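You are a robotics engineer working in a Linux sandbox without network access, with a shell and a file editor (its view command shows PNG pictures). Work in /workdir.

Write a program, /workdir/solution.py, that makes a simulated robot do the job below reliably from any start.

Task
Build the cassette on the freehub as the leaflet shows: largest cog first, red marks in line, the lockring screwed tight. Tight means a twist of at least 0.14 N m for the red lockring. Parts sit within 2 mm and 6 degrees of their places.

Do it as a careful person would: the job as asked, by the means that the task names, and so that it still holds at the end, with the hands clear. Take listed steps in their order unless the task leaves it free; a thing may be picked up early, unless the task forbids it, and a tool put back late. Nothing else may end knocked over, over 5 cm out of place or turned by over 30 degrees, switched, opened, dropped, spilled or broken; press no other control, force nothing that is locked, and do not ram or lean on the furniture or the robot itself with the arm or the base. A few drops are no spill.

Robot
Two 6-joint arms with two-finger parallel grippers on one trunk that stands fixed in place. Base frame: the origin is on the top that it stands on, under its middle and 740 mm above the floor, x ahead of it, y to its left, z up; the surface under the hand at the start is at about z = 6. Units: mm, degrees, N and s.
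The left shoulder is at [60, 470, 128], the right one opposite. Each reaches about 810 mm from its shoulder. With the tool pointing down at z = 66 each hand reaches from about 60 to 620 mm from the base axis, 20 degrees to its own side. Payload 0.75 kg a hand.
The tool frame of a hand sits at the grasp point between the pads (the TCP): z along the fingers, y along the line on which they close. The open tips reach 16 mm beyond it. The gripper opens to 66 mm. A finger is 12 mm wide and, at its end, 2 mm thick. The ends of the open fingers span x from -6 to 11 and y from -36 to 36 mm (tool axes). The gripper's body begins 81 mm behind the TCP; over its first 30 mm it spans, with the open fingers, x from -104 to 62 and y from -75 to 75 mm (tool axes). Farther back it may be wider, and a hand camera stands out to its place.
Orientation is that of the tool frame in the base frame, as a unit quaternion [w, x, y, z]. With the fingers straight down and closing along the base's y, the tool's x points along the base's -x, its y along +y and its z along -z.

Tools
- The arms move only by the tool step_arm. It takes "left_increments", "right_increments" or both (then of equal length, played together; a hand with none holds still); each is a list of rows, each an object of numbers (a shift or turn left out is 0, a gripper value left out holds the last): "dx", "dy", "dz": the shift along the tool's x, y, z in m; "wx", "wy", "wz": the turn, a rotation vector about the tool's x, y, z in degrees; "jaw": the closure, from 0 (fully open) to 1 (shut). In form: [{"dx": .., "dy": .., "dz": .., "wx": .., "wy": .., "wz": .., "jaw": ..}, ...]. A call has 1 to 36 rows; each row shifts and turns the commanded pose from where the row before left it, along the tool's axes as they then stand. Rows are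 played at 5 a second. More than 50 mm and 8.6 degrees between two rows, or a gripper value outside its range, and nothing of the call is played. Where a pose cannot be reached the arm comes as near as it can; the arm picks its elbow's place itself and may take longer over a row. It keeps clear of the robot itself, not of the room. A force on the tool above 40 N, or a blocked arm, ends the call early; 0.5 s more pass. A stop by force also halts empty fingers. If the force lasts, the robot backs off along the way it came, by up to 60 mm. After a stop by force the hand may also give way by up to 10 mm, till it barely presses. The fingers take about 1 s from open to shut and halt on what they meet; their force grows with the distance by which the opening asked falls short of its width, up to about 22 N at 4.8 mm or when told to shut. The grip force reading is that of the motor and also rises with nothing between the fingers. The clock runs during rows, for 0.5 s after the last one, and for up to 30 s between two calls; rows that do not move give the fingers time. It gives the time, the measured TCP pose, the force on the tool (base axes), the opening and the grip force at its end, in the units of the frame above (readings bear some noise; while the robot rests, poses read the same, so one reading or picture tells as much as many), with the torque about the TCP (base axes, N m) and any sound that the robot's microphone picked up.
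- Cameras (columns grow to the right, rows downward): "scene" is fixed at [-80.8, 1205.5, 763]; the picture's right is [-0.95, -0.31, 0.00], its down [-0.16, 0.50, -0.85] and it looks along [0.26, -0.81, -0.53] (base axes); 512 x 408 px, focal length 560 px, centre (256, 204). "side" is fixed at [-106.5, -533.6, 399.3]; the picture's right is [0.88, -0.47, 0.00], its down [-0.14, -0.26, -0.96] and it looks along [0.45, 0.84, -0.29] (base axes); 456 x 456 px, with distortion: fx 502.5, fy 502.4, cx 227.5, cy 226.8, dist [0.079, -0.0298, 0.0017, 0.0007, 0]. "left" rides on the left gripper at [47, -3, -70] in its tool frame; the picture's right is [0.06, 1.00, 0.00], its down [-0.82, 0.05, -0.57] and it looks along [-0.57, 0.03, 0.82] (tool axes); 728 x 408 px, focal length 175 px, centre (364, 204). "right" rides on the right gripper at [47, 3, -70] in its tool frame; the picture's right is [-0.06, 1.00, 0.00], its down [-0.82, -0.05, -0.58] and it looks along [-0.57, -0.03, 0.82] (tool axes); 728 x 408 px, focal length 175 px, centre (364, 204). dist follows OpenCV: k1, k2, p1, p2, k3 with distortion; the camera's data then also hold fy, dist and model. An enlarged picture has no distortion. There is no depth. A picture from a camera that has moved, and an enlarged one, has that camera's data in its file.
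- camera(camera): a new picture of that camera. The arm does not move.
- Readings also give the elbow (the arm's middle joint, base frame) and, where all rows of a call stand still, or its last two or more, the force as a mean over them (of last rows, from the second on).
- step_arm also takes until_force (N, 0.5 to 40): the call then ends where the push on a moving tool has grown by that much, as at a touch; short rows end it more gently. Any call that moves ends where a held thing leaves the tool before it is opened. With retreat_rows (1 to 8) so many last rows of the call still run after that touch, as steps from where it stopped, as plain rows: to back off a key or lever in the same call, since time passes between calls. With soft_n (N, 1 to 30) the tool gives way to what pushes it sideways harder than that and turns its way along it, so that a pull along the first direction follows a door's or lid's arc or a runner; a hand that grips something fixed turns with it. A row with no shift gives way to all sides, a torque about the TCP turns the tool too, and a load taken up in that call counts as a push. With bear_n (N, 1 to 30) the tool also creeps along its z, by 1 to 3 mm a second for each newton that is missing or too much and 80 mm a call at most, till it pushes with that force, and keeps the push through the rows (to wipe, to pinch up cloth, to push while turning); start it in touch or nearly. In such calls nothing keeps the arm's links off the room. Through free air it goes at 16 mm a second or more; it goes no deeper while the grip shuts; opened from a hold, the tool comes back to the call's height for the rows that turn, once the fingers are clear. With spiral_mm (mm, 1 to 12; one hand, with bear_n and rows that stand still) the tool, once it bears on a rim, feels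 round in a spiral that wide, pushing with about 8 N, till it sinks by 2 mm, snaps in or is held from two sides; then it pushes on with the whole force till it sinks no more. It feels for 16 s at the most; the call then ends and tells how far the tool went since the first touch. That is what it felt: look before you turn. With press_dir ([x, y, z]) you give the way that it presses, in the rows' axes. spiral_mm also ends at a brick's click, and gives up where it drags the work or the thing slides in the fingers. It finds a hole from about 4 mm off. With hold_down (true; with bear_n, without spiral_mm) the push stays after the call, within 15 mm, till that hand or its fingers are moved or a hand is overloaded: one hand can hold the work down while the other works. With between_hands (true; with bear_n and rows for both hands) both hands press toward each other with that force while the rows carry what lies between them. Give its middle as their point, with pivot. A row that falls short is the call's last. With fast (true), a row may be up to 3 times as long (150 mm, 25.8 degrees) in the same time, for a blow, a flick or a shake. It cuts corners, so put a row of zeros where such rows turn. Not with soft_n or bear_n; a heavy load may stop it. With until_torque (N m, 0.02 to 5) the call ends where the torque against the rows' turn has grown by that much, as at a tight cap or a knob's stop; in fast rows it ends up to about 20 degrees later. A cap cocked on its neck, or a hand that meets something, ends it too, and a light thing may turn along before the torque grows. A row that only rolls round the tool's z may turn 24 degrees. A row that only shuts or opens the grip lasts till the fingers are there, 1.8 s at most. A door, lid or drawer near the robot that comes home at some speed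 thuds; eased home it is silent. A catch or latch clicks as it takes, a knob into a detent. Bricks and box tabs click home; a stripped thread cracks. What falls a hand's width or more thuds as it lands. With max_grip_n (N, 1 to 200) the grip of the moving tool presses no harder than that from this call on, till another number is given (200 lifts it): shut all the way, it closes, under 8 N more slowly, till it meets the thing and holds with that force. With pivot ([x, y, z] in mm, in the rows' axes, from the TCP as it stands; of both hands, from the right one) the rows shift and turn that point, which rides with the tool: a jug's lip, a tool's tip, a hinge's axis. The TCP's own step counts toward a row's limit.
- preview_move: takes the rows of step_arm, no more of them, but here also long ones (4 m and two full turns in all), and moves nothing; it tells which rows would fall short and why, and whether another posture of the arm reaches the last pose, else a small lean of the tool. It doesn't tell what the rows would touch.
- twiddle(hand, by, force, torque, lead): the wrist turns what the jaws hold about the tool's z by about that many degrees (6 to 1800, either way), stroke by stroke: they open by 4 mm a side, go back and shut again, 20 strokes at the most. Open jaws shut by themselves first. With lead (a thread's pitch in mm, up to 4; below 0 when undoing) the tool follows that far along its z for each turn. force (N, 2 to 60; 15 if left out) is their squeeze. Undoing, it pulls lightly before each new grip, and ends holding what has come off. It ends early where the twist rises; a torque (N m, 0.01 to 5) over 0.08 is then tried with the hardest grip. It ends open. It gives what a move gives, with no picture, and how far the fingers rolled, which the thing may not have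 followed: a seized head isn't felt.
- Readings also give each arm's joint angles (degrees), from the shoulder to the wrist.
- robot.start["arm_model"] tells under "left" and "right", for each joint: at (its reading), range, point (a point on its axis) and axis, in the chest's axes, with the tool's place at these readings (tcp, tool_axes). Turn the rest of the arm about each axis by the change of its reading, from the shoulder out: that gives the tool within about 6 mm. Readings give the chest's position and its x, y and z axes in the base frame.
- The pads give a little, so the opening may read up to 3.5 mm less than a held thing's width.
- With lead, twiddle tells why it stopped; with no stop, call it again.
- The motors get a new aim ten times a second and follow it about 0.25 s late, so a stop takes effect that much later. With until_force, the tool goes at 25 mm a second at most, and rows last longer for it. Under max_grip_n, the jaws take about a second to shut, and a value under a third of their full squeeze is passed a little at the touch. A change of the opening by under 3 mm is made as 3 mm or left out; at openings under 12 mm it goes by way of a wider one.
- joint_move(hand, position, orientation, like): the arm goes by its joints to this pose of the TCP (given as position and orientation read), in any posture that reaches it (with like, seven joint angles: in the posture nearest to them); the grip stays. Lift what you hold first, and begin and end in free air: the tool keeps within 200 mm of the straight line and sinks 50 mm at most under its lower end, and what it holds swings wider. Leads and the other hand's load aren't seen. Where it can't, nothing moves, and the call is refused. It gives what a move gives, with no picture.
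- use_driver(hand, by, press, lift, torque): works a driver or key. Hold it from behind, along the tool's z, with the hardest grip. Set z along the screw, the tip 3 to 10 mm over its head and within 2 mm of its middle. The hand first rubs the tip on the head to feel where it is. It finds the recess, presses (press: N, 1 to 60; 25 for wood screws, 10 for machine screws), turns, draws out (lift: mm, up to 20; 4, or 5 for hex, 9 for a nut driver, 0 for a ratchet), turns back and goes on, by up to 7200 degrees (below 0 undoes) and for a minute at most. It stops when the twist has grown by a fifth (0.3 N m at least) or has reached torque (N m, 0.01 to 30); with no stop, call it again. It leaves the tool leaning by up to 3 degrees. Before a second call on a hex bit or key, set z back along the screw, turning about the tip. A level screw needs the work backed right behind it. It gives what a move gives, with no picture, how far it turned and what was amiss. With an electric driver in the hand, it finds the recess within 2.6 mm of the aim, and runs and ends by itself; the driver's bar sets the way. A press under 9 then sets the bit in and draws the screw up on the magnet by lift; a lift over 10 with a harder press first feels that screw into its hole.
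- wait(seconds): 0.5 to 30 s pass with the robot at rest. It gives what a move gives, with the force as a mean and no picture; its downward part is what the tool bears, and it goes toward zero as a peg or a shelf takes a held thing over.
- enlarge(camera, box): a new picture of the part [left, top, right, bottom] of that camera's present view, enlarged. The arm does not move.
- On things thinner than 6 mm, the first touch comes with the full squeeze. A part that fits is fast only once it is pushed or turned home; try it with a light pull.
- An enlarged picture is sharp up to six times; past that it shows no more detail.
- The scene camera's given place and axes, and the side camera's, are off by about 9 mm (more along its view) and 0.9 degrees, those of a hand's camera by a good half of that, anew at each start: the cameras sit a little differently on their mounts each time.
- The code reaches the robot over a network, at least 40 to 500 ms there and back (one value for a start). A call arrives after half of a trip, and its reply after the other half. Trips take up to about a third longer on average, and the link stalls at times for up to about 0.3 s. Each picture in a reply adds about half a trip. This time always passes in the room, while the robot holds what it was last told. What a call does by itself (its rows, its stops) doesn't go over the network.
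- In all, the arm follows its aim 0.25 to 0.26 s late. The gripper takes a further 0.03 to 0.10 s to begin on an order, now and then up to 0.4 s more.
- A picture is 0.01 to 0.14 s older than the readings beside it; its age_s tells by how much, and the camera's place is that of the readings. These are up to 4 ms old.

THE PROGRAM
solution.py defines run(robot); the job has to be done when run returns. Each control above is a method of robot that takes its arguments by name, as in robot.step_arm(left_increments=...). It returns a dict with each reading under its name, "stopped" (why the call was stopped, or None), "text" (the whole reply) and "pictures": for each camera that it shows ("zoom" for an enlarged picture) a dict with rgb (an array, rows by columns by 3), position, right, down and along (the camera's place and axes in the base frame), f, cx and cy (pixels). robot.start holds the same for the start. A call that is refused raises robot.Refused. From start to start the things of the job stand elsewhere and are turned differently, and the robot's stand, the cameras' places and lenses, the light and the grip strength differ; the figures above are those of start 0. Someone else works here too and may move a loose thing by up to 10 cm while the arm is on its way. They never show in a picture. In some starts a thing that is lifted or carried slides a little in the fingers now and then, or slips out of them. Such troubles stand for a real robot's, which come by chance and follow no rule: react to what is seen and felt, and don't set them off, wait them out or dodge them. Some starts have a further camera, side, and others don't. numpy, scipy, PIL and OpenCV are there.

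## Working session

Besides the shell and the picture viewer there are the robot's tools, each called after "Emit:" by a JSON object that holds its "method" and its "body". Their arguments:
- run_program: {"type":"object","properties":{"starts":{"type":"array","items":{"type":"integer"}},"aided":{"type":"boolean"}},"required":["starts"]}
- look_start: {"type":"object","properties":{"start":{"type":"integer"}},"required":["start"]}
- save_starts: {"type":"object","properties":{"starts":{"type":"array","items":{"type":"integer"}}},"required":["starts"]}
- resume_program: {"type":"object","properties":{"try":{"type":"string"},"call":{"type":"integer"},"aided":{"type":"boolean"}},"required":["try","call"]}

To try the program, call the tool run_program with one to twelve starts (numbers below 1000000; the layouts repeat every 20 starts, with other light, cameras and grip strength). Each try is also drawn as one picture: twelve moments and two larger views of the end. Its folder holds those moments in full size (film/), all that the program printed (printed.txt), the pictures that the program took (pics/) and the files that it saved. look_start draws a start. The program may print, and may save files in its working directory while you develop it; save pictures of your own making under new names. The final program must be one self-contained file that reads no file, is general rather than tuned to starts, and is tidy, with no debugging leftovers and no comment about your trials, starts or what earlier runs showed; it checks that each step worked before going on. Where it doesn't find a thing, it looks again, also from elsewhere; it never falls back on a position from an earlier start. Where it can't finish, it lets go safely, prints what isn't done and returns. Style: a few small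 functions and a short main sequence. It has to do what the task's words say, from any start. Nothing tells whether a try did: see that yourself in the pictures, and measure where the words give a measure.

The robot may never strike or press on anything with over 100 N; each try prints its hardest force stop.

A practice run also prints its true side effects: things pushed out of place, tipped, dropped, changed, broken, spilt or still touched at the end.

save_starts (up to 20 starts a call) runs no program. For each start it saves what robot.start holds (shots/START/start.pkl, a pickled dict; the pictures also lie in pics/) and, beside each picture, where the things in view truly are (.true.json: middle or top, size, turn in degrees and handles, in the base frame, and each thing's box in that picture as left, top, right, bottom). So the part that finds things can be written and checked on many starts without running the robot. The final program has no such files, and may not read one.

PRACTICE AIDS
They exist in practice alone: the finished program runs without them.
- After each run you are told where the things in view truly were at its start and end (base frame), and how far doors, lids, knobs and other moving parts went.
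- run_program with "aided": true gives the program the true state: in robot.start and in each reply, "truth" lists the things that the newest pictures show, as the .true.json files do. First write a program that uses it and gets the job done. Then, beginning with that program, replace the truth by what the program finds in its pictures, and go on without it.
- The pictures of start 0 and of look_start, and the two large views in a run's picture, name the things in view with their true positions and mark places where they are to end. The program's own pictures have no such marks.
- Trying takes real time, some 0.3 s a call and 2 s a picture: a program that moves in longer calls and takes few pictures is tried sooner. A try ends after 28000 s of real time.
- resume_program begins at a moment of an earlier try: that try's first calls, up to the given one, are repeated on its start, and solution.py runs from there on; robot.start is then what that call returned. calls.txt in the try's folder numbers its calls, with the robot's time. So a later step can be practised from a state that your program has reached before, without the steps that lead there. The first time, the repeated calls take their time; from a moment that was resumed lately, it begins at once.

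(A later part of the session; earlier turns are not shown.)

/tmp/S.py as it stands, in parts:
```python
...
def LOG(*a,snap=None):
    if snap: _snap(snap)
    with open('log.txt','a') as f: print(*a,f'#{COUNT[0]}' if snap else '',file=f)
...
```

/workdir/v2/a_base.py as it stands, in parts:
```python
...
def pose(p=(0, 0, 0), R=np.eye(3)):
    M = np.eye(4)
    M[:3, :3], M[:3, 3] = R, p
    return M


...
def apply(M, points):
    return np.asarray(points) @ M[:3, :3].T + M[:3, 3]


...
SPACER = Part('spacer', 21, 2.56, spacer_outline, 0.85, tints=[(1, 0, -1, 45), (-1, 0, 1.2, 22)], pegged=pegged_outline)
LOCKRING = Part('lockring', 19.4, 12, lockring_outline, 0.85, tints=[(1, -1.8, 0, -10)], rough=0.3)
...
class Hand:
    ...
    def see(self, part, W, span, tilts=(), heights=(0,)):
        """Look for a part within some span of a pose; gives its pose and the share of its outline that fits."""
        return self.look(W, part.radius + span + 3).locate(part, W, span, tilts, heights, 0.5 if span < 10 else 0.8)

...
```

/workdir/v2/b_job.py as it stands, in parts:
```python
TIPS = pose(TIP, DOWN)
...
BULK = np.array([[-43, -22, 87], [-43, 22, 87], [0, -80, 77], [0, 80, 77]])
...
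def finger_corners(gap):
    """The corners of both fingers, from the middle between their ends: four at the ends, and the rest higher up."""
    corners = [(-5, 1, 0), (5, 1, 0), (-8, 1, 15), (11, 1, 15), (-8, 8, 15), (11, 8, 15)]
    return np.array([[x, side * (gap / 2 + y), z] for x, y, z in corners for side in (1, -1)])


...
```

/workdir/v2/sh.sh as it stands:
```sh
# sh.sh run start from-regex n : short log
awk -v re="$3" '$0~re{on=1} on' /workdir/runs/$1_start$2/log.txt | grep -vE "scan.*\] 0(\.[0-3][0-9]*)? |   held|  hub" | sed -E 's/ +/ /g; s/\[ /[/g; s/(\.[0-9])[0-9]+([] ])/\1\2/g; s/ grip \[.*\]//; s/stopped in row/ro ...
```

```bash
cd /workdir && cat v2/b_job.py | head -420
```

```text
TIPS = pose(TIP, DOWN)
VANTAGES = [(x, y) for x in (90, 200, 330, 450) for y in (0, 200, 400)]
REST = {'left': pose([300, 400, 240], DOWN), 'right': pose([300, -330, 260], DOWN)}
BULK = np.array([[-43, -22, 87], [-43, 22, 87], [0, -80, 77], [0, 80, 77]])
OUTWARD = (0, 10, 20, 30, 40)
MAST = 140
WIDEST = 33
SLANT = 24
TWIST = 0.15


class Bench:
    """The freehub, the height of the stack on it, the parts that wait on their pegs, and all pegs."""

    def __init__(self):
        self.hub, self.top, self.stock, self.pegs = None, SEAT, [], []
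        self.back, self.edge, self.depot, self.missed = np.inf, -np.inf, None, []

    def views(self, hand, near):
        """Overhead pictures, the nearest to a pose first, with the waiting parts blanked out."""
        for x, y in sorted(VANTAGES, key=lambda spot: norm(spot - near[:2, 3])):
            hand.travel(pose([max(x, 200), y, 200], turn(0, 20 * (x < 200), 0) @ DOWN))
            pic = hand.picture(hand.enlarged([182, 0, 546, 204]))
            for part, W in self.stock:
                pic.hide(apply(W, polar(part.radius - 2, ROUND)))
            yield pic, pose([*(pic.lens[:2, 3] + 80 * pic.lens[:2, 2]), 0])

    def take_stock(self, hand, parts):
        missing = list(parts)
        for pic, under in self.views(hand, self.hub):
            for part in list(missing):
                W, share = pic.locate(part, under, 200, (), (22,), 1)
                if share > 0.85 and 10 < W[2, 3] < 32:
                    pic.hide(apply(W, polar(part.radius + 3, ROUND)))
                    if all(apart(W, peg) > 35 for peg in self.pegs):
                        LOG(' stock', part.name, V(W), round(share, 2))
                        missing.remove(part)
                        self.stock.append((part, W))
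                        self.pegs.append(W)
            if not missing:
                break
        if not self.stock:
            raise Failure('no parts are in sight')
        self.stock.sort(key=lambda entry: entry[1][:2, 3] @ [1, -0.3])
        self.back, self.edge = max(W[0, 3] for W in self.pegs), min(W[1, 3] for W in self.pegs)

    def draw(self, part):
        """Strike a part off the stock, and give its pose; the freehub's if it is not in stock."""
        for i, (kind, W) in enumerate(self.stock):
            if kind == part:
                del self.stock[i]
                return pose(W[:3, 3])
        return self.hub

    def clearance(self, point, W):
        """How far a point is from the nearest higher thing, other than what stands in the middle of a pose."""
        things = [(M, 19, 23) for M in self.pegs] + [(M, part.radius, 23) for part, M in self.stock]
        things += [(self.hub, 44, 5), (self.hub, 40 - (self.top - SEAT) / 2.4, TOP + self.top), (self.hub, 18, TOP)]
        return min([norm(point[:2] - M[:2, 3]) - radius for M, radius, top in things
                    if top > point[2] and apart(M, W) > 10] + [99])

    def trespass(self, points):
        """How far points reach past the right of the pegs, where other people's things stand."""
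        return np.minimum(self.edge - 85 - points[:, 1], self.back + 20 - points[:, 0]).clip(0).sum()


def see_hub(hand, hub, span=6, guesses=(np.eye(4),)):
    """Look at the freehub from in front with an empty hand; gives the picture, the freehub's pose and its fit."""
    hand.travel(hub @ pose([-35, 0, 30]) @ inv(TIPS))
    pic = hand.look(hub, 46 + span, -FOOT)
    found, share = pic.fit(hub_outline, pic.search(hub_outline, hub, span, guesses)[0], (4, 4, 4, 3, 3, 3), 3)
    if share > 0.5:
        hub = hand.level(found)
        pic.lens = hand.tool @ hand.camera
    return pic, hub, share


def find_hub(hand, bench):
    for pic, under in bench.views(hand, hand.tool):
        W, share = pic.locate(HUB_FOOT, under, 200, (), (TOP + FOOT,), 1)
        if share > 0.6:
            hub = see_hub(hand, pose([*W[:2, 3], TOP]), 30, variants((-12, 0, 12), (3, 6, 9), (-6, 0, 6)))[1]
            pic, hub, share = see_hub(hand, hub)
            LOG('hub', V(hub), round(share, 2), snap='hub')
            if share > 0.6:
                return hub
    raise Failure('the freehub is not in sight')


def close_look(hand, bench, part, W, span=22):
    """Look at a part that is thought to lie near a pose."""
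    height = max(W[2, 3], TOP * (apart(W, bench.hub) < 70), 45 * (W[0, 3] > bench.back)) + 45
    for slant in OUTWARD:
        facing = hand.within_reach(pose([*W[:2, 3], height], turn(0, slant, 0)) @ inv(TIPS)) @ TIPS
        goal = pose(W[:3, 3], facing[:3, :3]) @ pose([0, 0, height - W[2, 3]]) @ inv(TIPS)
        if all(hand.reaches(moved(goal, [-10, 0, up])) for up in (0, 70)):
            break
    hand.travel(goal)
    pic = hand.look(W, part.radius + span + 3)
    found, share = pic.locate(part, W, span, (), (-5, 0, 5), 0.8)
    if share < 0.85:
        found, share = pic.locate(part, pose(W[:3, 3]), span, (15, 30, 45), (-12, -4, 4), 1)
    LOG('  found', V(found), round(share, 2), snap='found')
    KEEP('found', pic, part=part.name, W=W) if share < 0.7 else 0
    return found if share > 0.55 else None


def guesses(hand, bench, part, near, doubt):
    """Where a part may lie: where it was last known, against the freehub, or anywhere else on the bench."""
    if near[2, 3] < 40:
        yield near
    for pic, under in bench.views(hand, near):
        pic.hide(apply(bench.hub, np.vstack([polar(21, ROUND, z) for z in (SEAT, bench.top)])))
        KEEP('scan', pic, part=part.name, under=under, hub=bench.hub, top=bench.top)
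        searches = [(under, 170, (), (3, 12, 21), 1), (under, 170, (15, 30), (10, 20), 1.4)]
        if apart(under, bench.hub) < 110:
            searches.append((bench.hub, 60, (15, 30, 45), range(-4, -56, -12), 1.4))
        for search in searches:
            W, share = pic.locate(part, *search)
            LOG('  scan', V(W), round(share, 2), snap='scan')
            if share > (0.45 if W[0, 3] < bench.back + 20 else 0.65 - doubt):
                yield W


def find_depot(left, right, bench):
    """Show the right hand the shim, and from that a bare place in front of the pegs where it can hand things over."""
    left.travel(REST['left'])
    W = next((W for part, W in bench.stock if part is SHIM), bench.pegs[0])
    seen = close_look(right, bench, SHIM, W, 35)
    W = W if seen is None else right.level(seen)
    x = min(peg[0, 3] for peg in bench.pegs) - 85
    bench.depot = pose([x, max(W[1, 3], np.sqrt(max(0, MAST ** 2 - x ** 2))), W[2, 3] - 22], turn(0, 0, 75))
    right.back = bench.back
    right.travel(REST['right'])


def fetch(left, right, bench, part, W):
    """Have the right hand bring a part to the depot; gives where to look for it next, or None if it is not there."""
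    left.travel(REST['left'])
    W = close_look(right, bench, part, W, 90)
    held = None if W is None else take(right, bench, part, W)
    if held is not None:
        W = bench.depot @ pose([0, 0, part.height])
        right.go(right.tool @ pose([0, 0, -60]))
        set_down(right, part, W, held)
    right.travel(REST['right'])
    return W


def find(left, right, bench, part, near):
    """Where a part lies, brought within the left hand's reach if need be."""
    for doubt in (0, 0.07, 0.12, 0.15):
        for W in guesses(left, bench, part, near, doubt):
            far = W[0, 3] > bench.back + 25 or W[1, 3] < 0 and tilt(left.within_reach(pose(W[:3, 3], DOWN))) > SLANT
            seen = fetch(left, right, bench, part, W) if far else close_look(left, bench, part, W, 30)
            if seen is not None and not far:
                return seen
            if seen is not None:
                near = seen
                break
    raise Failure(f'the {part.name} is not in sight')


def unpeg(hand, part, W):
    """Tip a cog up with one slanted finger and shove it half off its peg, so that a finger finds room in its bore."""
    across = turn(0, 0, bearing(W[:3, 3] - hand.shoulder))
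    side = -1 if W[:3, 2] @ across[:, 1] > 0.15 else 1
    face = TIPS @ pose([0, 33 * side, 8])
    beside = lambda inward, up: pose(W[:3, 3], across) @ pose([0, side * (part.radius + 4 - inward), up - 2], turn(-20 * side, 0, 0))
    hand.go(beside(-12, 35) @ inv(face))
    hand.settle(beside(-6, 17), face, 1.5, 2)
    seen, share = hand.see(part, W, 9, (), (-4, 0, 4))
    W = seen if share > 0.7 else W
    hand.settle(beside(-2.5, 7), face, 1.2, 2)
    hand.settle(beside(0, 0), face, 1, 1, 6)
    LOG('  under', offset(beside(0, 0), hand.tool @ face))
    hand.jaws(48, max_grip_n=3)
    for inward, up in ((0, 4), (1, 8), (8, 10), (18, 11), (10, 18)):
        hand.settle(beside(inward, up), face, 1.5, 1.2)
    hand.lift(20)
    hand.jaws(66)
    return pose(W[:3, 3], across) @ pose([0, -23 * side, -2], turn(20 * side, 0, 0))


def finger_corners(gap):
    """The corners of both fingers, from the middle between their ends: four at the ends, and the rest higher up."""
    corners = [(-5, 1, 0), (5, 1, 0), (-8, 1, 15), (11, 1, 15), (-8, 8, 15), (11, 8, 15)]
    return np.array([[x, side * (gap / 2 + y), z] for x, y, z in corners for side in (1, -1)])


def grips(hand, bench, part, W, slant):
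    """Ways to take a part, across its rim or astride its wall: their cost, the fingertips' pose, gap and depth."""
    wide, wall = part.radius > WIDEST, (BORE + part.radius - 1) / 2
    kinds = [(y, part.radius - BORE + 8) for y in (wall, -wall)] if wide else [(0, 2 * part.radius + g) for g in (20, 10)]
    depth = 4.5 if wide else 7.5 if part is LOCKRING else 6.5
    propped = wide and any(apart(W, peg) < 35 for peg in bench.pegs)
    floor = apply(W, polar(part.radius, ROUND, -part.height))[:, 2].min()
    for way in range(-110, 111, 10):
        for middle, gap in kinds:
            G, gap = W @ spin(0, 0, way) @ pose([0, middle, 0]), min(gap, 66)
            heading, slope = bearing(G[:3, 0]), np.degrees(np.arcsin(G[2, 1]))
            upright = pose(G[:3, 3], turn(0, 0, heading) @ turn(slope - np.clip(slope, -12, 12), 0, 0))
            wanted = moved(G if wide and tilt(W) < 32 else upright, [0, 0, 30]) @ spin(0, slant, 0) @ inv(TIPS)
            reached = hand.within_reach(wanted, -wanted[:3, 1])
            if norm((reached - wanted)[:3, 3]) > 8 or abs(heading) > 110:
                continue
            tips = pose(G[:3, 3], (reached @ TIPS)[:3, :3])
            corners = apply(tips, finger_corners(gap))
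            room = corners[:, 2].min() - floor if floor < 12 else 99
            over_stack = part.height - bench.top - 1.5 * (not part.teeth) + apply(inv(W), corners)[:, 2].min()
            deep = min(depth, room + 1, max(3.5, over_stack))
            cost = (abs(heading) + abs(way) * bool(part.teeth)) / 4 + 2 * tilt(inv(W) @ tips) - gap / 2
            cost += 8 * max(0, depth + 3 - room) + 8 * propped * max(0, (G - W)[2, 3]) + 3 * abs(slope) * (not wide)
            cost += sum(2 * max(0, 6 - bench.clearance(corner - [0, 0, deep], W)) for corner in corners)
            cost += 2 * bench.trespass(apply(tips, BULK)) + 5 * max(0, tilt(tips) - 40)
            cost += sum(30 * np.exp(-norm(offset(tips, M) / [15, 15, 15, 60, 60, 25]) ** 2) for M in bench.missed)
            yield cost, tips, gap, deep


def choose_grip(hand, bench, part, W):
    """The best grip that the arm can reach, with the fingertips' frame in the part's own."""
    for slant in OUTWARD:
        for _, tips, gap, depth in sorted(grips(hand, bench, part, W, slant), key=lambda grip: grip[0])[:6]:
            if hand.reaches(moved(tips, [-4, 0, -depth - 8]) @ inv(TIPS)):
                return inv(W) @ tips, gap, depth
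    raise Failure(f'the {part.name} lies out of reach')


def in_hand(hand, part, held, pic=None):
    """See how a part now sits in the hand; None if it is not there."""
    pic = pic or hand.look(hand.tool @ held, part.radius + 12)
    W, share = pic.locate(part, hand.tool @ held, 5, (5, 10), (-6, -3, 0))
    if share < 0.6:
        W, share = pic.locate(part, hand.tool @ held, 10, (12, 24, 36), range(-12, 7, 6), 0.8)
    return inv(hand.tool) @ W if hand.gap > 10 and share > 0.45 else None


def take(hand, bench, part, W):
    """Pick a part up; gives its pose in the hand, or None."""
    grip, gap, depth = choose_grip(hand, bench, part, W)
    over = lambda up, aside=0: moved(W @ grip, up * W[:3, 2] - aside * (W @ grip)[:3, 0] * [1, 1, 0])
    hand.go(over(30) @ inv(TIPS))
    hand.jaws(gap)
    for up, span, tilts, heights in ((14, 9, (5, 10), (-4, 0, 4)), (7, 3, (), (0,))):
        hand.settle(over(up), TIPS)
        seen, share = hand.see(part, W, span, tilts, heights)
        LOG('  near', V(seen), round(share, 2), 'grip', V(grip), snap='near' if up == 7 or share < 0.6 else None)
        if share < 0.5:
            KEEP('near', LAST['pic'], part=part.name, W=W)
            return None
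        W = seen if part.teeth else seen @ spin(0, 0, bearing(W[:3, 0]) - bearing(seen[:3, 0]))
    if 29 < part.radius < WIDEST:
        hand.settle(over(6, 16), TIPS, 1.5, 2, 3)
        hand.settle(over(-depth, 16), TIPS, 1, 1)
    hand.settle(over(-depth), TIPS, 1, 0.7, 11)
    LOG('  down', round(depth, 1), offset(over(-depth), hand.tool @ TIPS)[:3], hand.force)
    if norm((over(-depth) - hand.tool @ TIPS)[:3, 3]) < 4 + len(bench.missed):
        hand.jaws(0, max_grip_n=200)
    held, origin = inv(hand.tool) @ W, hand.tool
    if hand.shut and hand.gap > 10 and hand.lift(22, 5):
        held = in_hand(hand, part, held)
        if held is not None:
            LOG('  lifted', V(inv(TIPS) @ held), round(LAST['q'], 2), hand.gap, snap='lifted')
            return held @ spin(0, 0, 0 if part.teeth else bearing((hand.tool @ TIPS)[:3, 0]) - bearing((hand.tool @ held)[:3, 0]))
        hand.go(moved(origin, [0, 0, 6]))
    LOG('  no grip', hand.gap)
    bench.missed.append(W @ grip)
    let_go(hand)


def let_go(hand):
    if hand.shut:
        hand.jaws(hand.gap + 18)
    hand.lift(20)
    hand.jaws(66)


def set_down(hand, part, W, held):
    hand.travel(moved(W, [0, 0, 25]) @ inv(held))
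    seen = in_hand(hand, part, held)
    held = held if seen is None else seen
    hand.settle(moved(W, [0, 0, 12]), held, 1.5, 2)
    hand.settle(moved(W, [0, 0, 2]), held, 1.5, 1.5)
    LOG('  set down', V(hand.tool @ held), hand.force, hand.gap)
    let_go(hand)


def carry(hand, hub, part, held):
    """Carry a part low to the freehub's side and then up over it; False if it has left the hand."""
    for step in (25, 12, 8):
        W = hand.tool @ held
        away = (W[:3, 3] - hub[:3, 3]) * [1, 1, 0]
        inward, low = -away * max(0, 1 - (part.radius + 60) / norm(away)), [0, 0, max(0, 68 - W[2, 3])]
        way = [moved(W, low), moved(W, inward + low), moved(W, inward + [0, 0, TOP + 32 + part.height - W[2, 3]])]
        there = hand.go(*[M @ inv(held) for M in way + [hub @ pose([0, 0, part.height + 32])]], step=step)
        if there or hand.gap < 10:
            return hand.gap > 10
    return False


def centre(hand, bench, part, held):
    """Centre a part just over the freehub; False if it is not seen in the hand."""
    hub, crown = bench.hub, cog(11).outline(None) + np.eye(10)[2] * bench.top
    over = lambda up: hub @ pose([0.15 * (not part.teeth), 0, part.height + up])
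    outline = (lambda eye: np.vstack([hub_outline(eye), crown])) if part is LOCKRING else hub_outline
    hand.settle(over(12), held, 1, 2)
    for k in range(8):
        pic = hand.look(hub, 50, -FOOT)
        W, share = pic.fit(part.outline, hand.tool @ held, (1, 1, 1, 1, 1, 1 if part.teeth else 0.1), 1.5, part.rough)
        held = inv(hand.tool) @ W if k and share > 0.6 * part.clarity and hand.gap > 10 else in_hand(hand, part, held, pic)
        KEEP('over', pic, part=part.name, W=W, hub=hub, k=k)
        if held is None:
            LOG('   unseen', hand.gap, snap='unseen')
            return False
        W = hand.tool @ held
        LOG('   held', V(inv(TIPS) @ held), round(LAST['q'], 2), snap='held' if k == 0 else None)
        body = apply(W, np.vstack([polar(part.radius + 0.5, ROUND, z) for z in (0, -min(part.height, 6))]))
        pic.hide(body) if part is LOCKRING else pic.hide(body, apply(W, polar(BORE, ROUND, -1)))
        guess = pic.search(outline, hub, 8, variants(heights=(-3, 0, 3)))[0] if k == 0 else hub
        hub, seen = pic.fit(outline, guess, (2, 2, 2, 1, 1, 0.5))
        tips = apply(inv(held), TIP + np.outer([1, -1], [0, hand.gap / 2, 0]))
        up = 1.5 + max([0] + [-z - part.height for x, y, z in tips if np.hypot(x, y) < 17])
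        if k and not part.teeth and apart(W, hub) < 1.3:
            up = -2 if part is LOCKRING else -0.4
        up = max(up, bench.top + 1 - part.height - apply(inv(held) @ TIPS, finger_corners(hand.gap))[:, 2].min())
        miss, slack = offset(W, over(up)), 0.45 if part is LOCKRING else 0.25 if part.teeth else 0.3
        LOG('   hub', V(hub), round(seen, 2), 'miss', miss, CALLS[0], snap='hubtop' if k == 1 else None)
        if max(norm(miss[:2]) / slack, abs(miss[2]) / 1.3, norm(miss[3:]) / 2.5) < max(1, k / 4):
            break
        hand.ease(over(up), held, slack - 0.1) if k else hand.settle(over(up), held, 0.7, 1, 7)
    LOG('  RELEASE', part.name, miss, 'up', round(up, 1), 'tool', V(hand.tool @ TIPS)[3:], k)
    return True


def inspect(hand, bench, part):
    """Look at the freehub. Gives whether the part is seated, and else the pose in which it hangs on it, if it does."""
    pic, bench.hub, share = see_hub(hand, bench.hub)
    hub, top = bench.hub, bench.top + part.height
    KEEP('seat', pic, part=part.name, hub=hub, top=top)
    LOG('  hub', V(hub), round(share, 2))
    if part is LOCKRING:
        W, share = pic.locate(part, hub, 12, (6, 12, 18), range(4, 15, 2), 0.7)
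        LOG('  LOCK', V(inv(hub) @ W), round(share, 2), snap='lock')
        miss = offset(W, hub)
        return share > 0.55 and norm(miss[:2]) < 2.5 and miss[2] < 8.5 and tilt(W) < 5, W if share > 0.55 else None
    whole, home = pic.image.copy(), hub @ pose([0, 0, top])
    pic.hide(apply(hub, np.vstack([polar(17.3, ROUND), polar(17.3, ROUND, top)])))
    W = pic.search(part.outline, home, 0, variants(tooth_turns(part)))[0]
    W, share = pic.fit(part.outline, W, (0.4, 0.4, 1.5, 1, 1, 3 if part.teeth else 0.1), 1)
    LOG('  SEAT', part.name, V(inv(home) @ W), round(share, 2), snap='seat')
    if share > (0.4 if part.teeth else 0.2) and abs(W[2, 3] - home[2, 3]) < 1.5 and tilt(W) < 2:
        return True, W
    pic.image = whole
    W, share = pic.locate(part, hub, 3, (9, 18), np.arange(2, top - 1, -3), 0.7)
    if share < 0.65:
        steep = pic.locate(part, hub, 15, (15, 30, 45), (1, -5, -11), 1)
        W, share = max((W, share), steep, key=lambda found: found[1])
    LOG('  HUNG', V(inv(hub) @ W), round(share, 2), snap='hung')
    return False, W if share > 0.45 else None


def slope_frame(hub, W):
    """A level frame on the freehub's top whose y runs up or down the slope of a pose, and the way uphill."""
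    way = bearing(W[2, :2] @ W[:2, :2].T if tilt(W) > 2 else (hub - W)[:2, 3])
    return pose(hub[:3, 3], turn(0, 0, way % 180 - 90)), polar(1, [way])[0]


def spread(hand, hub, W):
    """Open the fingers within a part that has caught on the freehub's top, and so draw its high side over the rim."""
    frame, uphill = slope_frame(hub, W)
    hand.go(moved(frame, [0, 0, 45]) @ inv(TIPS))
    hand.jaws(4)
    hand.settle(moved(frame, -4 * uphill + [0, 0, 8]), TIPS, 1.5, 2)
    hand.settle(moved(frame, [0, 0, 1.2]), TIPS, 0.8, 0.5, 6)
    LOG('  spread', offset(frame, hand.tool @ TIPS)[:3], hand.force)
    hand.jaws(31)
    hand.lift(20)


def press(hand, bench, part, W):
    """Level a part that hangs askew with two fingertips, drawing it toward its high side and turning it into line."""
    hub, (frame, uphill) = bench.hub, slope_frame(bench.hub, W)
    twist = np.clip(1.3 * bearing((inv(W) @ hub)[:3, 0]), -20, 20) * bool(part.teeth)
    W = W if part.teeth else moved(frame, [0, 0, np.clip((W - hub)[2, 3], bench.top, -4)])
    off = apart(hub, W) + bool(part.teeth)
    over = lambda z, aside, turned=0: pose(W[:3, 3] + aside * uphill + [0, 0, z], turn(0, 0, turned) @ frame[:3, :3])
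    above = max(28, hub[2, 3] - W[2, 3] + 10)
    hand.jaws(np.clip(2 * part.radius - 16, 38, 46))
    hand.go(over(above + 8, 0) @ inv(TIPS))
    hand.settle(over(14, 0), TIPS, 1.5, 2)
    if part.teeth:
        seen, share = hand.see(part, W, 6)
        W = moved(W, seen[:3, 3] - W[:3, 3]) if share > 0.5 else W
    lowest = max(-3, hub[2, 3] + bench.top + part.height - W[2, 3])
    for z, aside, turned in ((7, -1, 0), (1.5, 0, 0), (0, off + 0.5, 0), (lowest, off, twist)):
        hand.settle(over(z, aside, turned), TIPS, 1, 1, 3)
        LOG('  press', round(z, 1), offset(over(z, aside, turned), hand.tool @ TIPS)[:3], hand.force)
    hand.go(over(above, 0) @ inv(TIPS))


def stroke(hand, twists):
    """Turn the wrist on, slowly at first, until the lockring resists; gives how far, and whether it did."""
    start = hand.joints[-1]
    for angle, step in [(24, 3)] + 6 * [(42, 9)]:
        stopped = not hand.roll(angle, step, until_torque=TWIST + 0.07)
        twists.append(hand.twist)
        if hand.gap < 30 or stopped or hand.twist > np.median(twists) + TWIST:
            return start - hand.joints[-1], True
    return start - hand.joints[-1], False


def tighten(hand, W):
    """Screw the lockring home; True once it has stood the twist twice running, with a fresh grip between."""
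    grip, turned, twists, firm = pose([2, 0, TIP[2]], DOWN), 0, [], False
    over = lambda up: pose(W[:3, 3] + [0, 0, up], turn(0, 0, bearing((hand.tool @ TIPS)[:3, 0])))
    for _ in range(10):
        if not 30 < hand.gap < 45:
            hand.go(over(12) @ inv(grip))
```

```bash
cd /workdir && cat v2/b_job.py | tail -n +421; cat v2/dbg.py; cat v2/mk.sh; cat v2/strip.py; cat v2/ed.py
```

```text
        hand.jaws(54)
        hand.roll(hand.joints[-1] - 140, 22)
        for up in (2, -4.5) if (hand.tool @ grip - W)[2, 3] > 3 else (-4.5,):
            seen, share = hand.see(LOCKRING, W, 5, (), (-2, 0, 2))
            W = seen if share > 0.6 else W
            hand.settle(over(up), grip, 0.8, 0.6, 6)
        hand.jaws(0, max_grip_n=200)
        if hand.gap < 30:
            continue
        was_firm, (angle, firm) = firm, stroke(hand, twists)
        LOG(' stroke', V(W), round(share, 2), hand.gap, firm, round(angle), np.array(twists[-7:]), hand.reply['left_finger_force'], txt(hand.reply), snap='stroke')
        turned += angle
        if was_firm and firm and angle < 70 and turned > 720:
            return True
    return False


def seat(hand, bench, part, delivered):
    """Check that a part has slid home, and help it down where it hangs; gives what the last inspection gave."""
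    for helped in range(7):
        seated, hung = inspect(hand, bench, part)
        if seated or part is LOCKRING or helped == 6 or hung is None and (helped > 1 or not delivered):
            return seated, hung
        W = bench.hub @ pose([0, 0, -4], turn(0, -15, 0)) if hung is None else hung
        W = moved(W, 0, [0, 0, 90 * (helped % 2) * (hung is None or not part.teeth)])
        caught = hung is None or tilt(W) > 25 or apart(W, bench.hub) > 5
        if caught or not part.teeth:
            spread(hand, bench.hub, W)
        if not caught or not part.teeth:
            press(hand, bench, part, W)
        hand.jaws(66)


def deliver(hand, bench, part, origin, held):
    """Release a part over the freehub, or put it back if it sits badly in the hand; gives where it left the hand."""
    if carry(hand, bench.hub, part, held) and centre(hand, bench, part, held) or hand.gap < 10:
        origin = hand.tool
        let_go(hand)
    else:
        set_down(hand, part, origin, held)
    return origin


def fit_part(left, right, bench, part):
    """Get one part onto the stack; gives its pose there."""
    W, hung, bench.missed = bench.draw(part), None, []
    for attempt in range(12):
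        LOG(part.name, attempt, left.reply['time'], CALLS[0])
        KEEP('bench', None, bench={**vars(bench), 'stock': [(p.name, M) for p, M in bench.stock]}, part=part.name, W=W)
        W = find(left, right, bench, part, W) if hung is None else hung
        peg = min(bench.pegs, key=lambda peg: apart(peg, W))
        if part.radius > WIDEST and apart(peg, W) < (25 if tilt(W) < 9 else 14):
            peg[:3, 3] = (W if tilt(W) < 9 else peg)[:3, 3]
            W = unpeg(left, part, W)
            continue
        held = take(left, bench, part, W)
        if held is not None:
            W = deliver(left, bench, part, W, held)
        if held is not None or hung is not None:
            seated, hung = seat(left, bench, part, apart(W, bench.hub) < 45)
            if seated:
                bench.top = (hung - bench.hub)[2, 3] if part.teeth else bench.top + part.height - 0.1
                return hung
    raise Failure(f'the {part.name} does not go on')


def screw_on(left, right, bench):
    tight = tighten(left, fit_part(left, right, bench, LOCKRING))
    let_go(left)
    left.roll(left.joints[-1] - 45, 22)
    if not (tight and inspect(left, bench, LOCKRING)[0]):
        raise Failure('the lockring does not get tight')


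def withdraw(hand):
    """Lower and let go of whatever the hand still holds, and take the hand out of the way."""
    try:
        if hand.shut:
            hand.push([0, 0, 30 - hand.read[2, 3]], 10, until_force=15)
            let_go(hand)
        hand.travel(REST[hand.side])
    except (Failure, hand.robot.Refused) as failure:
        print(f'The {hand.side} hand may not be clear: {failure}')


def run(robot):
    left, right, bench = Hand(robot, 'left'), Hand(robot, 'right', 580), Bench()
    left.calibrate()
    right.calibrate()
    try:
        right.travel(REST['right'])
        bench.hub = find_hub(left, bench)
        parts = [SHIM] + [part for teeth in range(19, 10, -1) for part in (cog(teeth), SPACER)][:-1]
        bench.take_stock(left, parts)
        find_depot(left, right, bench)
        for part in parts:
            fit_part(left, right, bench, part)
        screw_on(left, right, bench)
        LOG('DONE', left.reply['time'], CALLS[0])
    except (Failure, robot.Refused) as failure:
        LOG('FAILED', failure)
        print(f'The cassette is not finished: {failure}.')
    withdraw(right)
    withdraw(left)

# ---------------- dev only
import pickle, time, sys
np.set_printoptions(precision=2, suppress=True, linewidth=200)
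LAST={}; COUNT=[0]; VERB=[0]; CALLS=[0]
def V(M): return offset(M,np.eye(4))
_fit=Picture.fit
def _dfit(self,outline,W,*a,**k):
    W2,q=_fit(self,outline,W,*a,**k); LAST.update(pic=self,outline=outline,W=W2,q=q); return W2,q
Picture.fit=_dfit
_init=Picture.__init__
def _dinit(self,shot,lens): _init(self,shot,lens); self.raw=shot['rgb']
Picture.__init__=_dinit
def overlay(pic,outline,W,im=None):
    if im is None:
        im=pic.raw[...,::-1].copy(); m=np.isnan(pic.image[...,0]); im[m]=(im[m]*.7+[40,0,0]).astype('u1')
    e=outline(apply(inv(W),pic.lens[:3,3])); u,n,at,seen,found,glow=pic.edges(e,W,2)
    for (x,y),g,s in zip(u,found&(abs(at)<1),seen):
        if s and 0<=x<im.shape[1]-1 and 0<=y<im.shape[0]-1: cv2.circle(im,(int(round(x)),int(round(y))),1,(0,255,0) if g else (255,0,255),-1)
    return im
_locate=Picture.locate
def _dlocate(self,part,*a,**k):
    W,q=_locate(self,part,*a,**k); LAST.update(pic=self,outline=part.outline,W=W,q=q); return W,q
Picture.locate=_dlocate
def snap(name):
    COUNT[0]+=1; cv2.imwrite(f'{COUNT[0]:03d}_{name}.jpg',overlay(LAST['pic'],LAST['outline'],LAST['W']))
def side(robot,name,X,half=60,cam='side'):
    if cam not in robot.start['pictures']: cam='scene'
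    w=robot.start['pictures'][cam]; p=Picture(w,lens_pose(w)); u=p.pixels(np.array(X,float)); h=half*w['f']/norm(p.lens[:3,3]-X); H,W=w['rgb'].shape[:2]
    r=robot.enlarge(camera=cam,box=[int(v) for v in (max(0,u[0]-h),max(0,u[1]-h),min(W,u[0]+h),min(H,u[1]+h))])
    COUNT[0]+=1; cv2.imwrite(f'{COUNT[0]:03d}_{name}.jpg',r['pictures']['zoom']['rgb'][...,::-1])
    return r
_note=Hand.note
def _dnote(self,reply):
    self.reply=reply; CALLS[0]+=1
    if reply.get('stopped'): LOG('   STOP',self.side,reply['stopped'],reply[self.side+'_position'])
    r=_note(self,reply)
    if hasattr(self,'aim'):
        with open('trace.pkl','ab') as f: pickle.dump((self.side,reply['time'],self.aim,self.read,self.joints,self.force,self.gap,self.jacobian(),sys._getframe(2).f_code.co_name),f)
    return r
Hand.note=_dnote
def txt(r): return [l for l in r['text'].split('\n') if not l.startswith(('left','right','chest','time'))]
def state(h,tag):
    r=h.reply; s=h.side
    print(tag,'t',r['time'],'p',h.read[:3,3],'lag',offset(h.read,h.aim),'F',r[s+'_wrist_force'],'gap',h.gap,r[s+'_finger_force'],txt(r))
def pack(pic): return dict(jpg=cv2.imencode('.png',pic.raw)[1],mask=cv2.imencode('.png',np.isnan(pic.image[...,0]).astype('u1'))[1],f=pic.f,centre=pic.centre,lens=pic.lens)
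def unpack(d):
    p=Picture(dict(rgb=cv2.imdecode(d['jpg'],1),f=d['f'],cx=d['centre'][0]+.5,cy=d['centre'][1]+.5),d['lens']); p.image[cv2.imdecode(d['mask'],0)>0]=np.nan; return p
def keep(tag,pic,**kw):
    with open('kept.pkl','ab') as f: pickle.dump(dict(tag=tag,pic=pic and pack(pic),**kw),f)
def kept(path):
    out=[]
    with open(path,'rb') as f:
        while True:
            try: out.append(pickle.load(f))
            except EOFError: return out
_snap=snap
def LOG(*a,snap=None):
    if snap: _snap(snap)
    with open('log.txt','a') as f: print(*a,f'#{COUNT[0]}' if snap else '',file=f)
KEEP=keep
PARTS=[99]
cd /workdir/v2 && cat a_base.py b_job.py dbg.py "$@" > ../solution.py && python -m py_compile ../solution.py && echo ok
import re
t=open('/workdir/v2/a_base.py').read()+open('/workdir/v2/b_job.py').read()
t=''.join(l for l in t.splitlines(True) if not re.match(r'\s*(LOG|KEEP)\(',l))
t=t.replace('for attempt in range','for _ in range')
open('/workdir/v2/final.py','w').write(t)
class Ed:
    def __init__(s,f): s.f='/workdir/v2/'+f; s.t=open(s.f).read()
    def __call__(s,x,y):
        assert s.t.count(x)==1,(s.t.count(x),x); s.t=s.t.replace(x,y); open(s.f,'w').write(s.t)
a=Ed('a_base.py'); b=Ed('b_job.py')
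```

```bash
cd /workdir; cat v2/sm.py; cat v2/x8.py; ls runs | tail -30
```

```text
import sys,re,glob
def nums(l): return [float(x) for x in re.findall(r'-?\d+\.\d*',l[l.index('['):l.index(']')])]
for d in sorted(glob.glob(f'/workdir/runs/{sys.argv[1]}_start*'),key=lambda d:int(d.split('start')[1])):
    print('==',d[14:]); out=[]; t=''
    for l in open(d+'/log.txt'):
        n=re.search(r'#(\d+)',l); n='#'+n.group(1) if n else ''
        m=re.match(r'(\d+-tooth cog|spacer|gold shim|lockring) (\d+) ([\d.]+) (\d+)',l); s=l.strip()
        if m:
            if m.group(2)=='0': out.append(['\n'+m.group(1)[:2],'c'+m.group(4)])
            else: out[-1].append('|')
        elif not out:
            if s.startswith(('STOP','FAIL')): print(s[:100])
        elif s.startswith('lifted'): v=nums(l); out[-1].append(f'z{v[2]:.1f}'+(f'/t{(v[3]**2+v[4]**2)**.5:.0f}' if abs(v[3])+abs(v[4])>3 else ''))
        elif s.startswith('no grip'): out[-1].append('NOGRIP')
        elif s.startswith('STOP'): out[-1].append('DROP' if 'left the tool' in s else 'TQ' if 'torque' in s else 'STOP:'+s[36:60])
        elif s.startswith('RELEASE'): v=nums(l); out[-1].append(f'm{(v[0]**2+v[1]**2)**.5:.2f}k{s.split()[-1]}')
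        elif s.startswith('SEAT'): out[-1].append('s'+l[l.index(']')+1:].split()[0]+n)
        elif s.startswith('HUNG'): v=nums(l); out[-1].append(f'H({v[0]:.0f},{v[1]:.0f},{v[2]:.0f},t{(v[3]**2+v[4]**2)**.5:.0f})'+l[l.index(']')+1:].split()[0])
        elif s.startswith('press 7'): out[-1].append('PRESS')
        elif s.startswith('spread'): out[-1].append('SPREAD')
        elif s.startswith('set down'): out[-1].append('SETDOWN')
        elif s.startswith('LAG'): out[-1].append('LAG')
        elif s.startswith('scan') and float(l[l.index(']')+1:].split()[0])>.44: out[-1].append('scan'+l[l.index(']')+1:].split()[0]+n)
        elif s.startswith(('found','near')) and float(l[l.index(']')+1:].split()[0])<.65: out[-1].append(s[:4]+l[l.index(']')+1:].split()[0]+n)
        elif s.startswith(('FAILED','DONE','!')): out.append(['\n'+s])
    quiet=len(sys.argv)>2
    for o in out:
        line=' '.join(o)
        if quiet and len(o)==5 and o[4][0]=='s': print(o[0][1:]+'✓',end=' ')
        else: print(line if not quiet else line+'\n',end='')
    print()

def run(robot):
    left, right, bench = Hand(robot, 'left'), Hand(robot, 'right', 580), Bench()
    left.calibrate(); right.calibrate()
    right.travel(REST['right'])
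    bench.hub = find_hub(left, bench)
    parts = [SHIM] + [part for teeth in range(19, 10, -1) for part in (cog(teeth), SPACER)][:-1]
    bench.take_stock(left, parts)
    find_depot(left, right, bench)
    try:
        W = find(left, right, bench, LOCKRING, bench.hub)
        held = take(left, bench, LOCKRING, W)
        set_down(left, LOCKRING, pose([68, -8, W[2, 3]+1], turn(0,0,0)), held)
        LOG('--- moved')
        bench.top = -2
        W = find(left, right, bench, LOCKRING, pose([140,30,12]))
        for k in range(4):
            held = take(left, bench, LOCKRING, W)
            if held is not None: break
            W = find(left, right, bench, LOCKRING, W)
        deliver(left, bench, LOCKRING, W, held)
        LOG(seat(left, bench, LOCKRING, True)[0])
    except (Failure, robot.Refused) as failure:
        print('FAILED', failure)
    withdraw(right); withdraw(left)
045_start35
045_start36
045_start37
045_start38
045_start39
046_start0
047_start40
047_start41
047_start42
047_start43
047_start44
047_start45
047_start46
047_start47
047_start48
047_start49
048_start41
048_start48
049_start32
050_start32
051_start50
051_start51
051_start52
051_start53
051_start54
051_start55
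051_start56
051_start57
051_start58
051_start59
```

```bash
cd /workdir && for r in 045 047 051; do python v2/sm.py $r | grep -E '^(==|19|18|17|16)' | cut -c1-220; done | grep -vE '^(19|18|17|16) c[0-9]+ \| z[-0-9.]+(/t[0-9]+)? m[0-9.]+k[0-9] s[0-9.]+#[0-9]+ *$' | grep -v '^==' | cut -c1-200; echo; for r in 045 047 051; do python v2/sm.py $r | grep -E '^(19|18|17|16)' | grep -oE ' z[-0-9.]+' ; done | sort -n -k1.3 | uniq -c | tr '\n' ' '
```

```text
19 c55 | z4.4 m0.16k1 s0.12#15 H(0,0,-2,t10)0.98 PRESS s0.99#17
16 c464 | z1.1 m0.20k2 s0.13#56 H(0,-0,-1,t12)0.92 PRESS s0.82#58
17 c403 | z5.1 m0.19k1 s0.07#53 H(-0,-1,-1,t14)0.94 PRESS s0.8#55
16 c380 | z4.1 m0.04k3 s0.11#54 H(-0,0,-5,t9)0.92 PRESS s0.77#56
19 c61 | z4.5 DROP s0.13#13 H(-3,-2,-36,t17)0.19 SPREAD s0.09#15 H(14,13,-3,t27)0.17 SPREAD s0.07#17 H(9,-4,-6,t45)0.21 | scan0.98#19 z1.6 DROP s0.09#23 H(-4,1,-28,t20)0.21 | scan0.98#25 z2.5 m0.17k2 
19 c76 | NOGRIP | NOGRIP | NOGRIP | z4.6 m0.22k2 s0.99#21
18 c251 | z5.3 m0.24k2 s0.07#34 H(0,-0,0,t15)0.91 PRESS s0.83#36
17 c400 | | | | | | | | |
17 c349 | z4.3 m2.68k7 s0.09#41 H(-5,0,-1,t31)0.91 SPREAD s0.05#43 H(-2,3,1,t14)0.81 PRESS s0.81#45
18 c225 | z10.1/t10 m1.78k7 s0.12#28 H(-5,14,-6,t47)0.73 SPREAD s0.2#30 H(-2,-2,-32,t2)0.32 SPREAD s0.09#32 H(-10,2,-4,t52)0.63 SPREAD s0.09#34 H(-2,-0,1,t9)0.91 PRESS s0.12#36 H(0,0,2,t0)0.9 PRESS s0
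19 c48 | z5.1 m0.24k4 s0.1#15 H(-0,0,-2,t9)0.94 PRESS s0.99#17
18 c146 | z4.9 m0.23k2 s0.09#28 H(0,-0,-1,t12)0.85 PRESS s0.85#30
16 c452 | z4.3 m0.08k3 s0.07#54 H(-0,-0,-1,t12)0.91 PRESS s0.8#56
19 c62 | z5.1 m0.09k1 s0.1#15 H(0,-0,-2,t11)0.94 PRESS s0.99#17
17 c295 | z4.6 m0.23k2 s0.07#43 H(0,-0,-1,t11)0.94 PRESS s0.79#45
17 c294 | z4.1 m0.22k2 s0.09#41 H(0,0,0,t13)0.95 PRESS s0.89#43
16 c407 | z4.1 m0.21k2 s0.08#56 H(0,-0,-1,t12)0.92 PRESS s0.81#58
18 c138 | z8.0 m1.46k7 s0.15#28 H(0,0,-1,t12)0.92 PRESS s0.81#30
17 c423 | z4.6 m0.31k5 s0.12#43 H(0,-0,-2,t11)0.92 PRESS s0.81#45
16 c617 | z5.1 m0.22k2 s0.09#58 H(0,-1,0,t16)0.88 PRESS s0.8#60
19 c76 | z4.6 m0.23k2 s0.12#17 H(-0,-0,-1,t12)0.9 PRESS s0.97#19
17 c292 | NOGRIP | z4.2 m0.05k3 s0.83#49
19 c56 | z4.8 m0.08k2 s0.13#15 H(-0,-0,-5,t9)0.96 PRESS s0.99#17
18 c173 | z4.2 m0.07k2 s0.09#30 H(-0,0,-5,t8)0.91 PRESS s0.85#32
19 c42 | near0.23#11 | near0.29#13 | near0.31#15 | near0.34#17 | near0.23#19 | near0.27#21 | z5.3 m0.11k2 s1.0#27
16 c488 | z4.0 m0.13k2 s0.12#54 H(-0,-0,-5,t9)0.93 PRESS s0.74#56
18 c191 | z4.7 m0.24k2 s0.1#28 H(-0,0,-2,t10)0.88 PRESS s0.85#30
16 c373 | z4.8 m0.25k1 s0.1#56 H(0,-0,-6,t10)0.85 PRESS s0.83#58
19 c53 | z4.6 m0.13k1 s0.06#15 H(-0,0,-2,t9)0.98 PRESS s0.99#17
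17 c254 | z4.3 m0.06k2 s0.11#43 H(-0,-0,-4,t9)0.94 PRESS s0.81#45

      1  z1.1       1  z1.6       1  z2.5       1  z3.2       2  z3.4       1  z3.5       1  z3.6       3  z3.7       1  z3.8       4  z3.9       1  z4.0       8  z4.1       7  z4.2       8  z4.3       9  z4.4       5  z4.5      10  z4.6       7  z4.7       9  z4.8       3  z4.9       4  z5.0       9  z5.1       7  z5.2       5  z5.3       2  z5.4       5  z5.5       1  z5.6       1  z5.8       1  z5.9       1  z8.0       1  z10.1 
```

```bash
cd /workdir/v2 && cp a_base.py a_base_v10.py && cp b_job.py b_job_v10.py && python - <<'EOF'
from ed import *
b('''    def trespass(self, points):''','''    def headroom(self, part):
        """How far below its top face the fingers may hold a part that stands on the freehub's rim, clear of the stack."""
        return part.height - self.top + (SPACER.height if part.teeth else -1.5)

    def trespass(self, points):''')
b('''    depth = 4.5 if wide else 7.5 if part is LOCKRING else 6.5
''','''    depth = 6 if wide else 7.5 if part is LOCKRING else 6.5
''')
b('''            if norm((reached - wanted)[:3, 3]) > 8 or abs(heading) > 110:
                continue
            tips = pose(G[:3, 3], (reached @ TIPS)[:3, :3])
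            corners = apply(tips, finger_corners(gap))
            room = corners[:, 2].min() - floor if floor < 12 else 99
            over_stack = part.height - bench.top - 1.5 * (not part.teeth) + apply(inv(W), corners)[:, 2].min()
            deep = min(depth, room + 1, max(3.5, over_stack))
''','''            tips = pose(G[:3, 3], (reached @ TIPS)[:3, :3])
            corners, trespass = apply(tips, finger_corners(gap)), bench.trespass(apply(tips, BULK))
            if norm((reached - wanted)[:3, 3]) > 8 or abs(heading) > 110 or trespass > 25:
                continue
            room = corners[:, 2].min() - floor if floor < 12 else 99
            over_stack = bench.headroom(part) + apply(inv(W) @ tips, finger_corners(0))[:, 2].min()
            deep = min(depth + part.radius / 2 * abs((inv(W) @ tips)[2, 1]), room + 1, max(3.5, over_stack))
''')
b('''cost += 2 * bench.trespass(apply(tips, BULK)) + 5''','''cost += 2 * trespass + 5''')
b('''        up = max(up, bench.top + 1 - part.height - apply(inv(held) @ TIPS, finger_corners(hand.gap))[:, 2].min())
''','''        up = max(up, -0.5 - bench.headroom(part) - apply(inv(held) @ TIPS, finger_corners(hand.gap))[:, 2].min())
''')
b('''        seen, share = hand.see(part, W, span, tilts, heights)
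        LOG('  near\'''','''        seen, share = hand.see(part, W, span, tilts, heights)
        if share < 0.5:
            seen, share = hand.see(part, W, 20, (10,), (-8, 0, 8))
        LOG('  near\'''')
EOF
grep -n "headroom" b_job.py; sh mk.sh; sh sh.sh 051 55 '19-tooth|found|near|under' 30
```

```text
64:    def headroom(self, part):
216:            over_stack = bench.headroom(part) + apply(inv(W) @ tips, finger_corners(0))[:, 2].min()
333:        up = max(up, -0.5 - bench.headroom(part) - apply(inv(held) @ TIPS, finger_corners(hand.gap))[:, 2].min())
ok
 stock 19-tooth cog [232.6 344.5 20.7 -0.4 -0.2 -6.0] 1.0 
 stock spacer [361.9 92.4 21.1 0.1 0.1 -0. ] 1.0 
 stock 18-tooth cog [449.5 141.7 23.5 -0.3 -0.8 1.1] 0.9 
 stock spacer [364.4 21.3 21.1 -0.1 -0.2 -0. ] 1.1 
 stock spacer [291.0 90.3 21.5 0.4 -0.3 -0. ] 0.9 
 stock 12-tooth cog [337.7 348.2 20.8 -0.1 -0.3 8.8] 0.9 
 stock 11-tooth cog [446.1 246.5 22.6 0.2 -2.5 -1.1] 0.9 
 stock spacer [213.6 93. 19.6 0.8 1.3 0. ] 0.9 
 stock spacer [216.6 21.8 18.6 0.3 1.0 0. ] 1.0 
 stock 16-tooth cog [450.0 349.3 20.0 -0.5 -1.0 -2.8] 1.0 
 stock 15-tooth cog [456.4 38.8 23.3 -0.8 -1.0 4.2] 0.9 
 stock 17-tooth cog [353.6 458.7 21.6 -0.5 -2.8 8.1] 1.0 
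 stock 13-tooth cog [248.5 454.8 15.6 -0.3 -2.8 2.1] 0.9 
 stock spacer [355.0 -44.0 21.6 0.8 1.7 0. ] 1.0 
 stock spacer [284.2 -45.4 23.1 1.1 1.2 0. ] 0.9 
 stock spacer [208.7 -42.6 19.7 1.4 3.1 0. ] 1.0 
 stock 14-tooth cog [461.2 461.5 20.7 -0.1 -3.1 -5.2] 1.0 
 found [291.5 36.5 17.2 0.8 -1.3 -0. ] 1.3 #2
gold shim 0 69.9 18 
 found [285.3 24.8 19.6 -0.0 0.8 0. ] 1.4 #3
 near [286.9 24.7 20.4 0.0 0.6 0. ] 1.4 
 near [287.3 24.9 21.0 0.1 0.7 -0. ] 1.4 #4
 down 6.5 [-0.6 -0.2 -0.6] [2. -5.5 -7.3] 
 lifted [-1.4 0.0 4.5 -0.2 0.5 -0.2] 1.3 40.0 #5
 RELEASE gold shim [0.0 -0.0 1.1 -0.0 -0.1 0.1] up -0.4 tool [-0.0 -1.6 3.7 ] 1 
 SEAT gold shim [0.1 0.0 -0.4 -0.0 -0.1 -0. ] 0.6 #8
19-tooth cog 0 115.0 42 
 found [240.4 347.7 21.4 0.1 -1.8 -4.1] 1.0 #9
 under [-0.3 0.7 0.4 0.2 0.1 -0.0] 
19-tooth cog 1 146.5 67 
```

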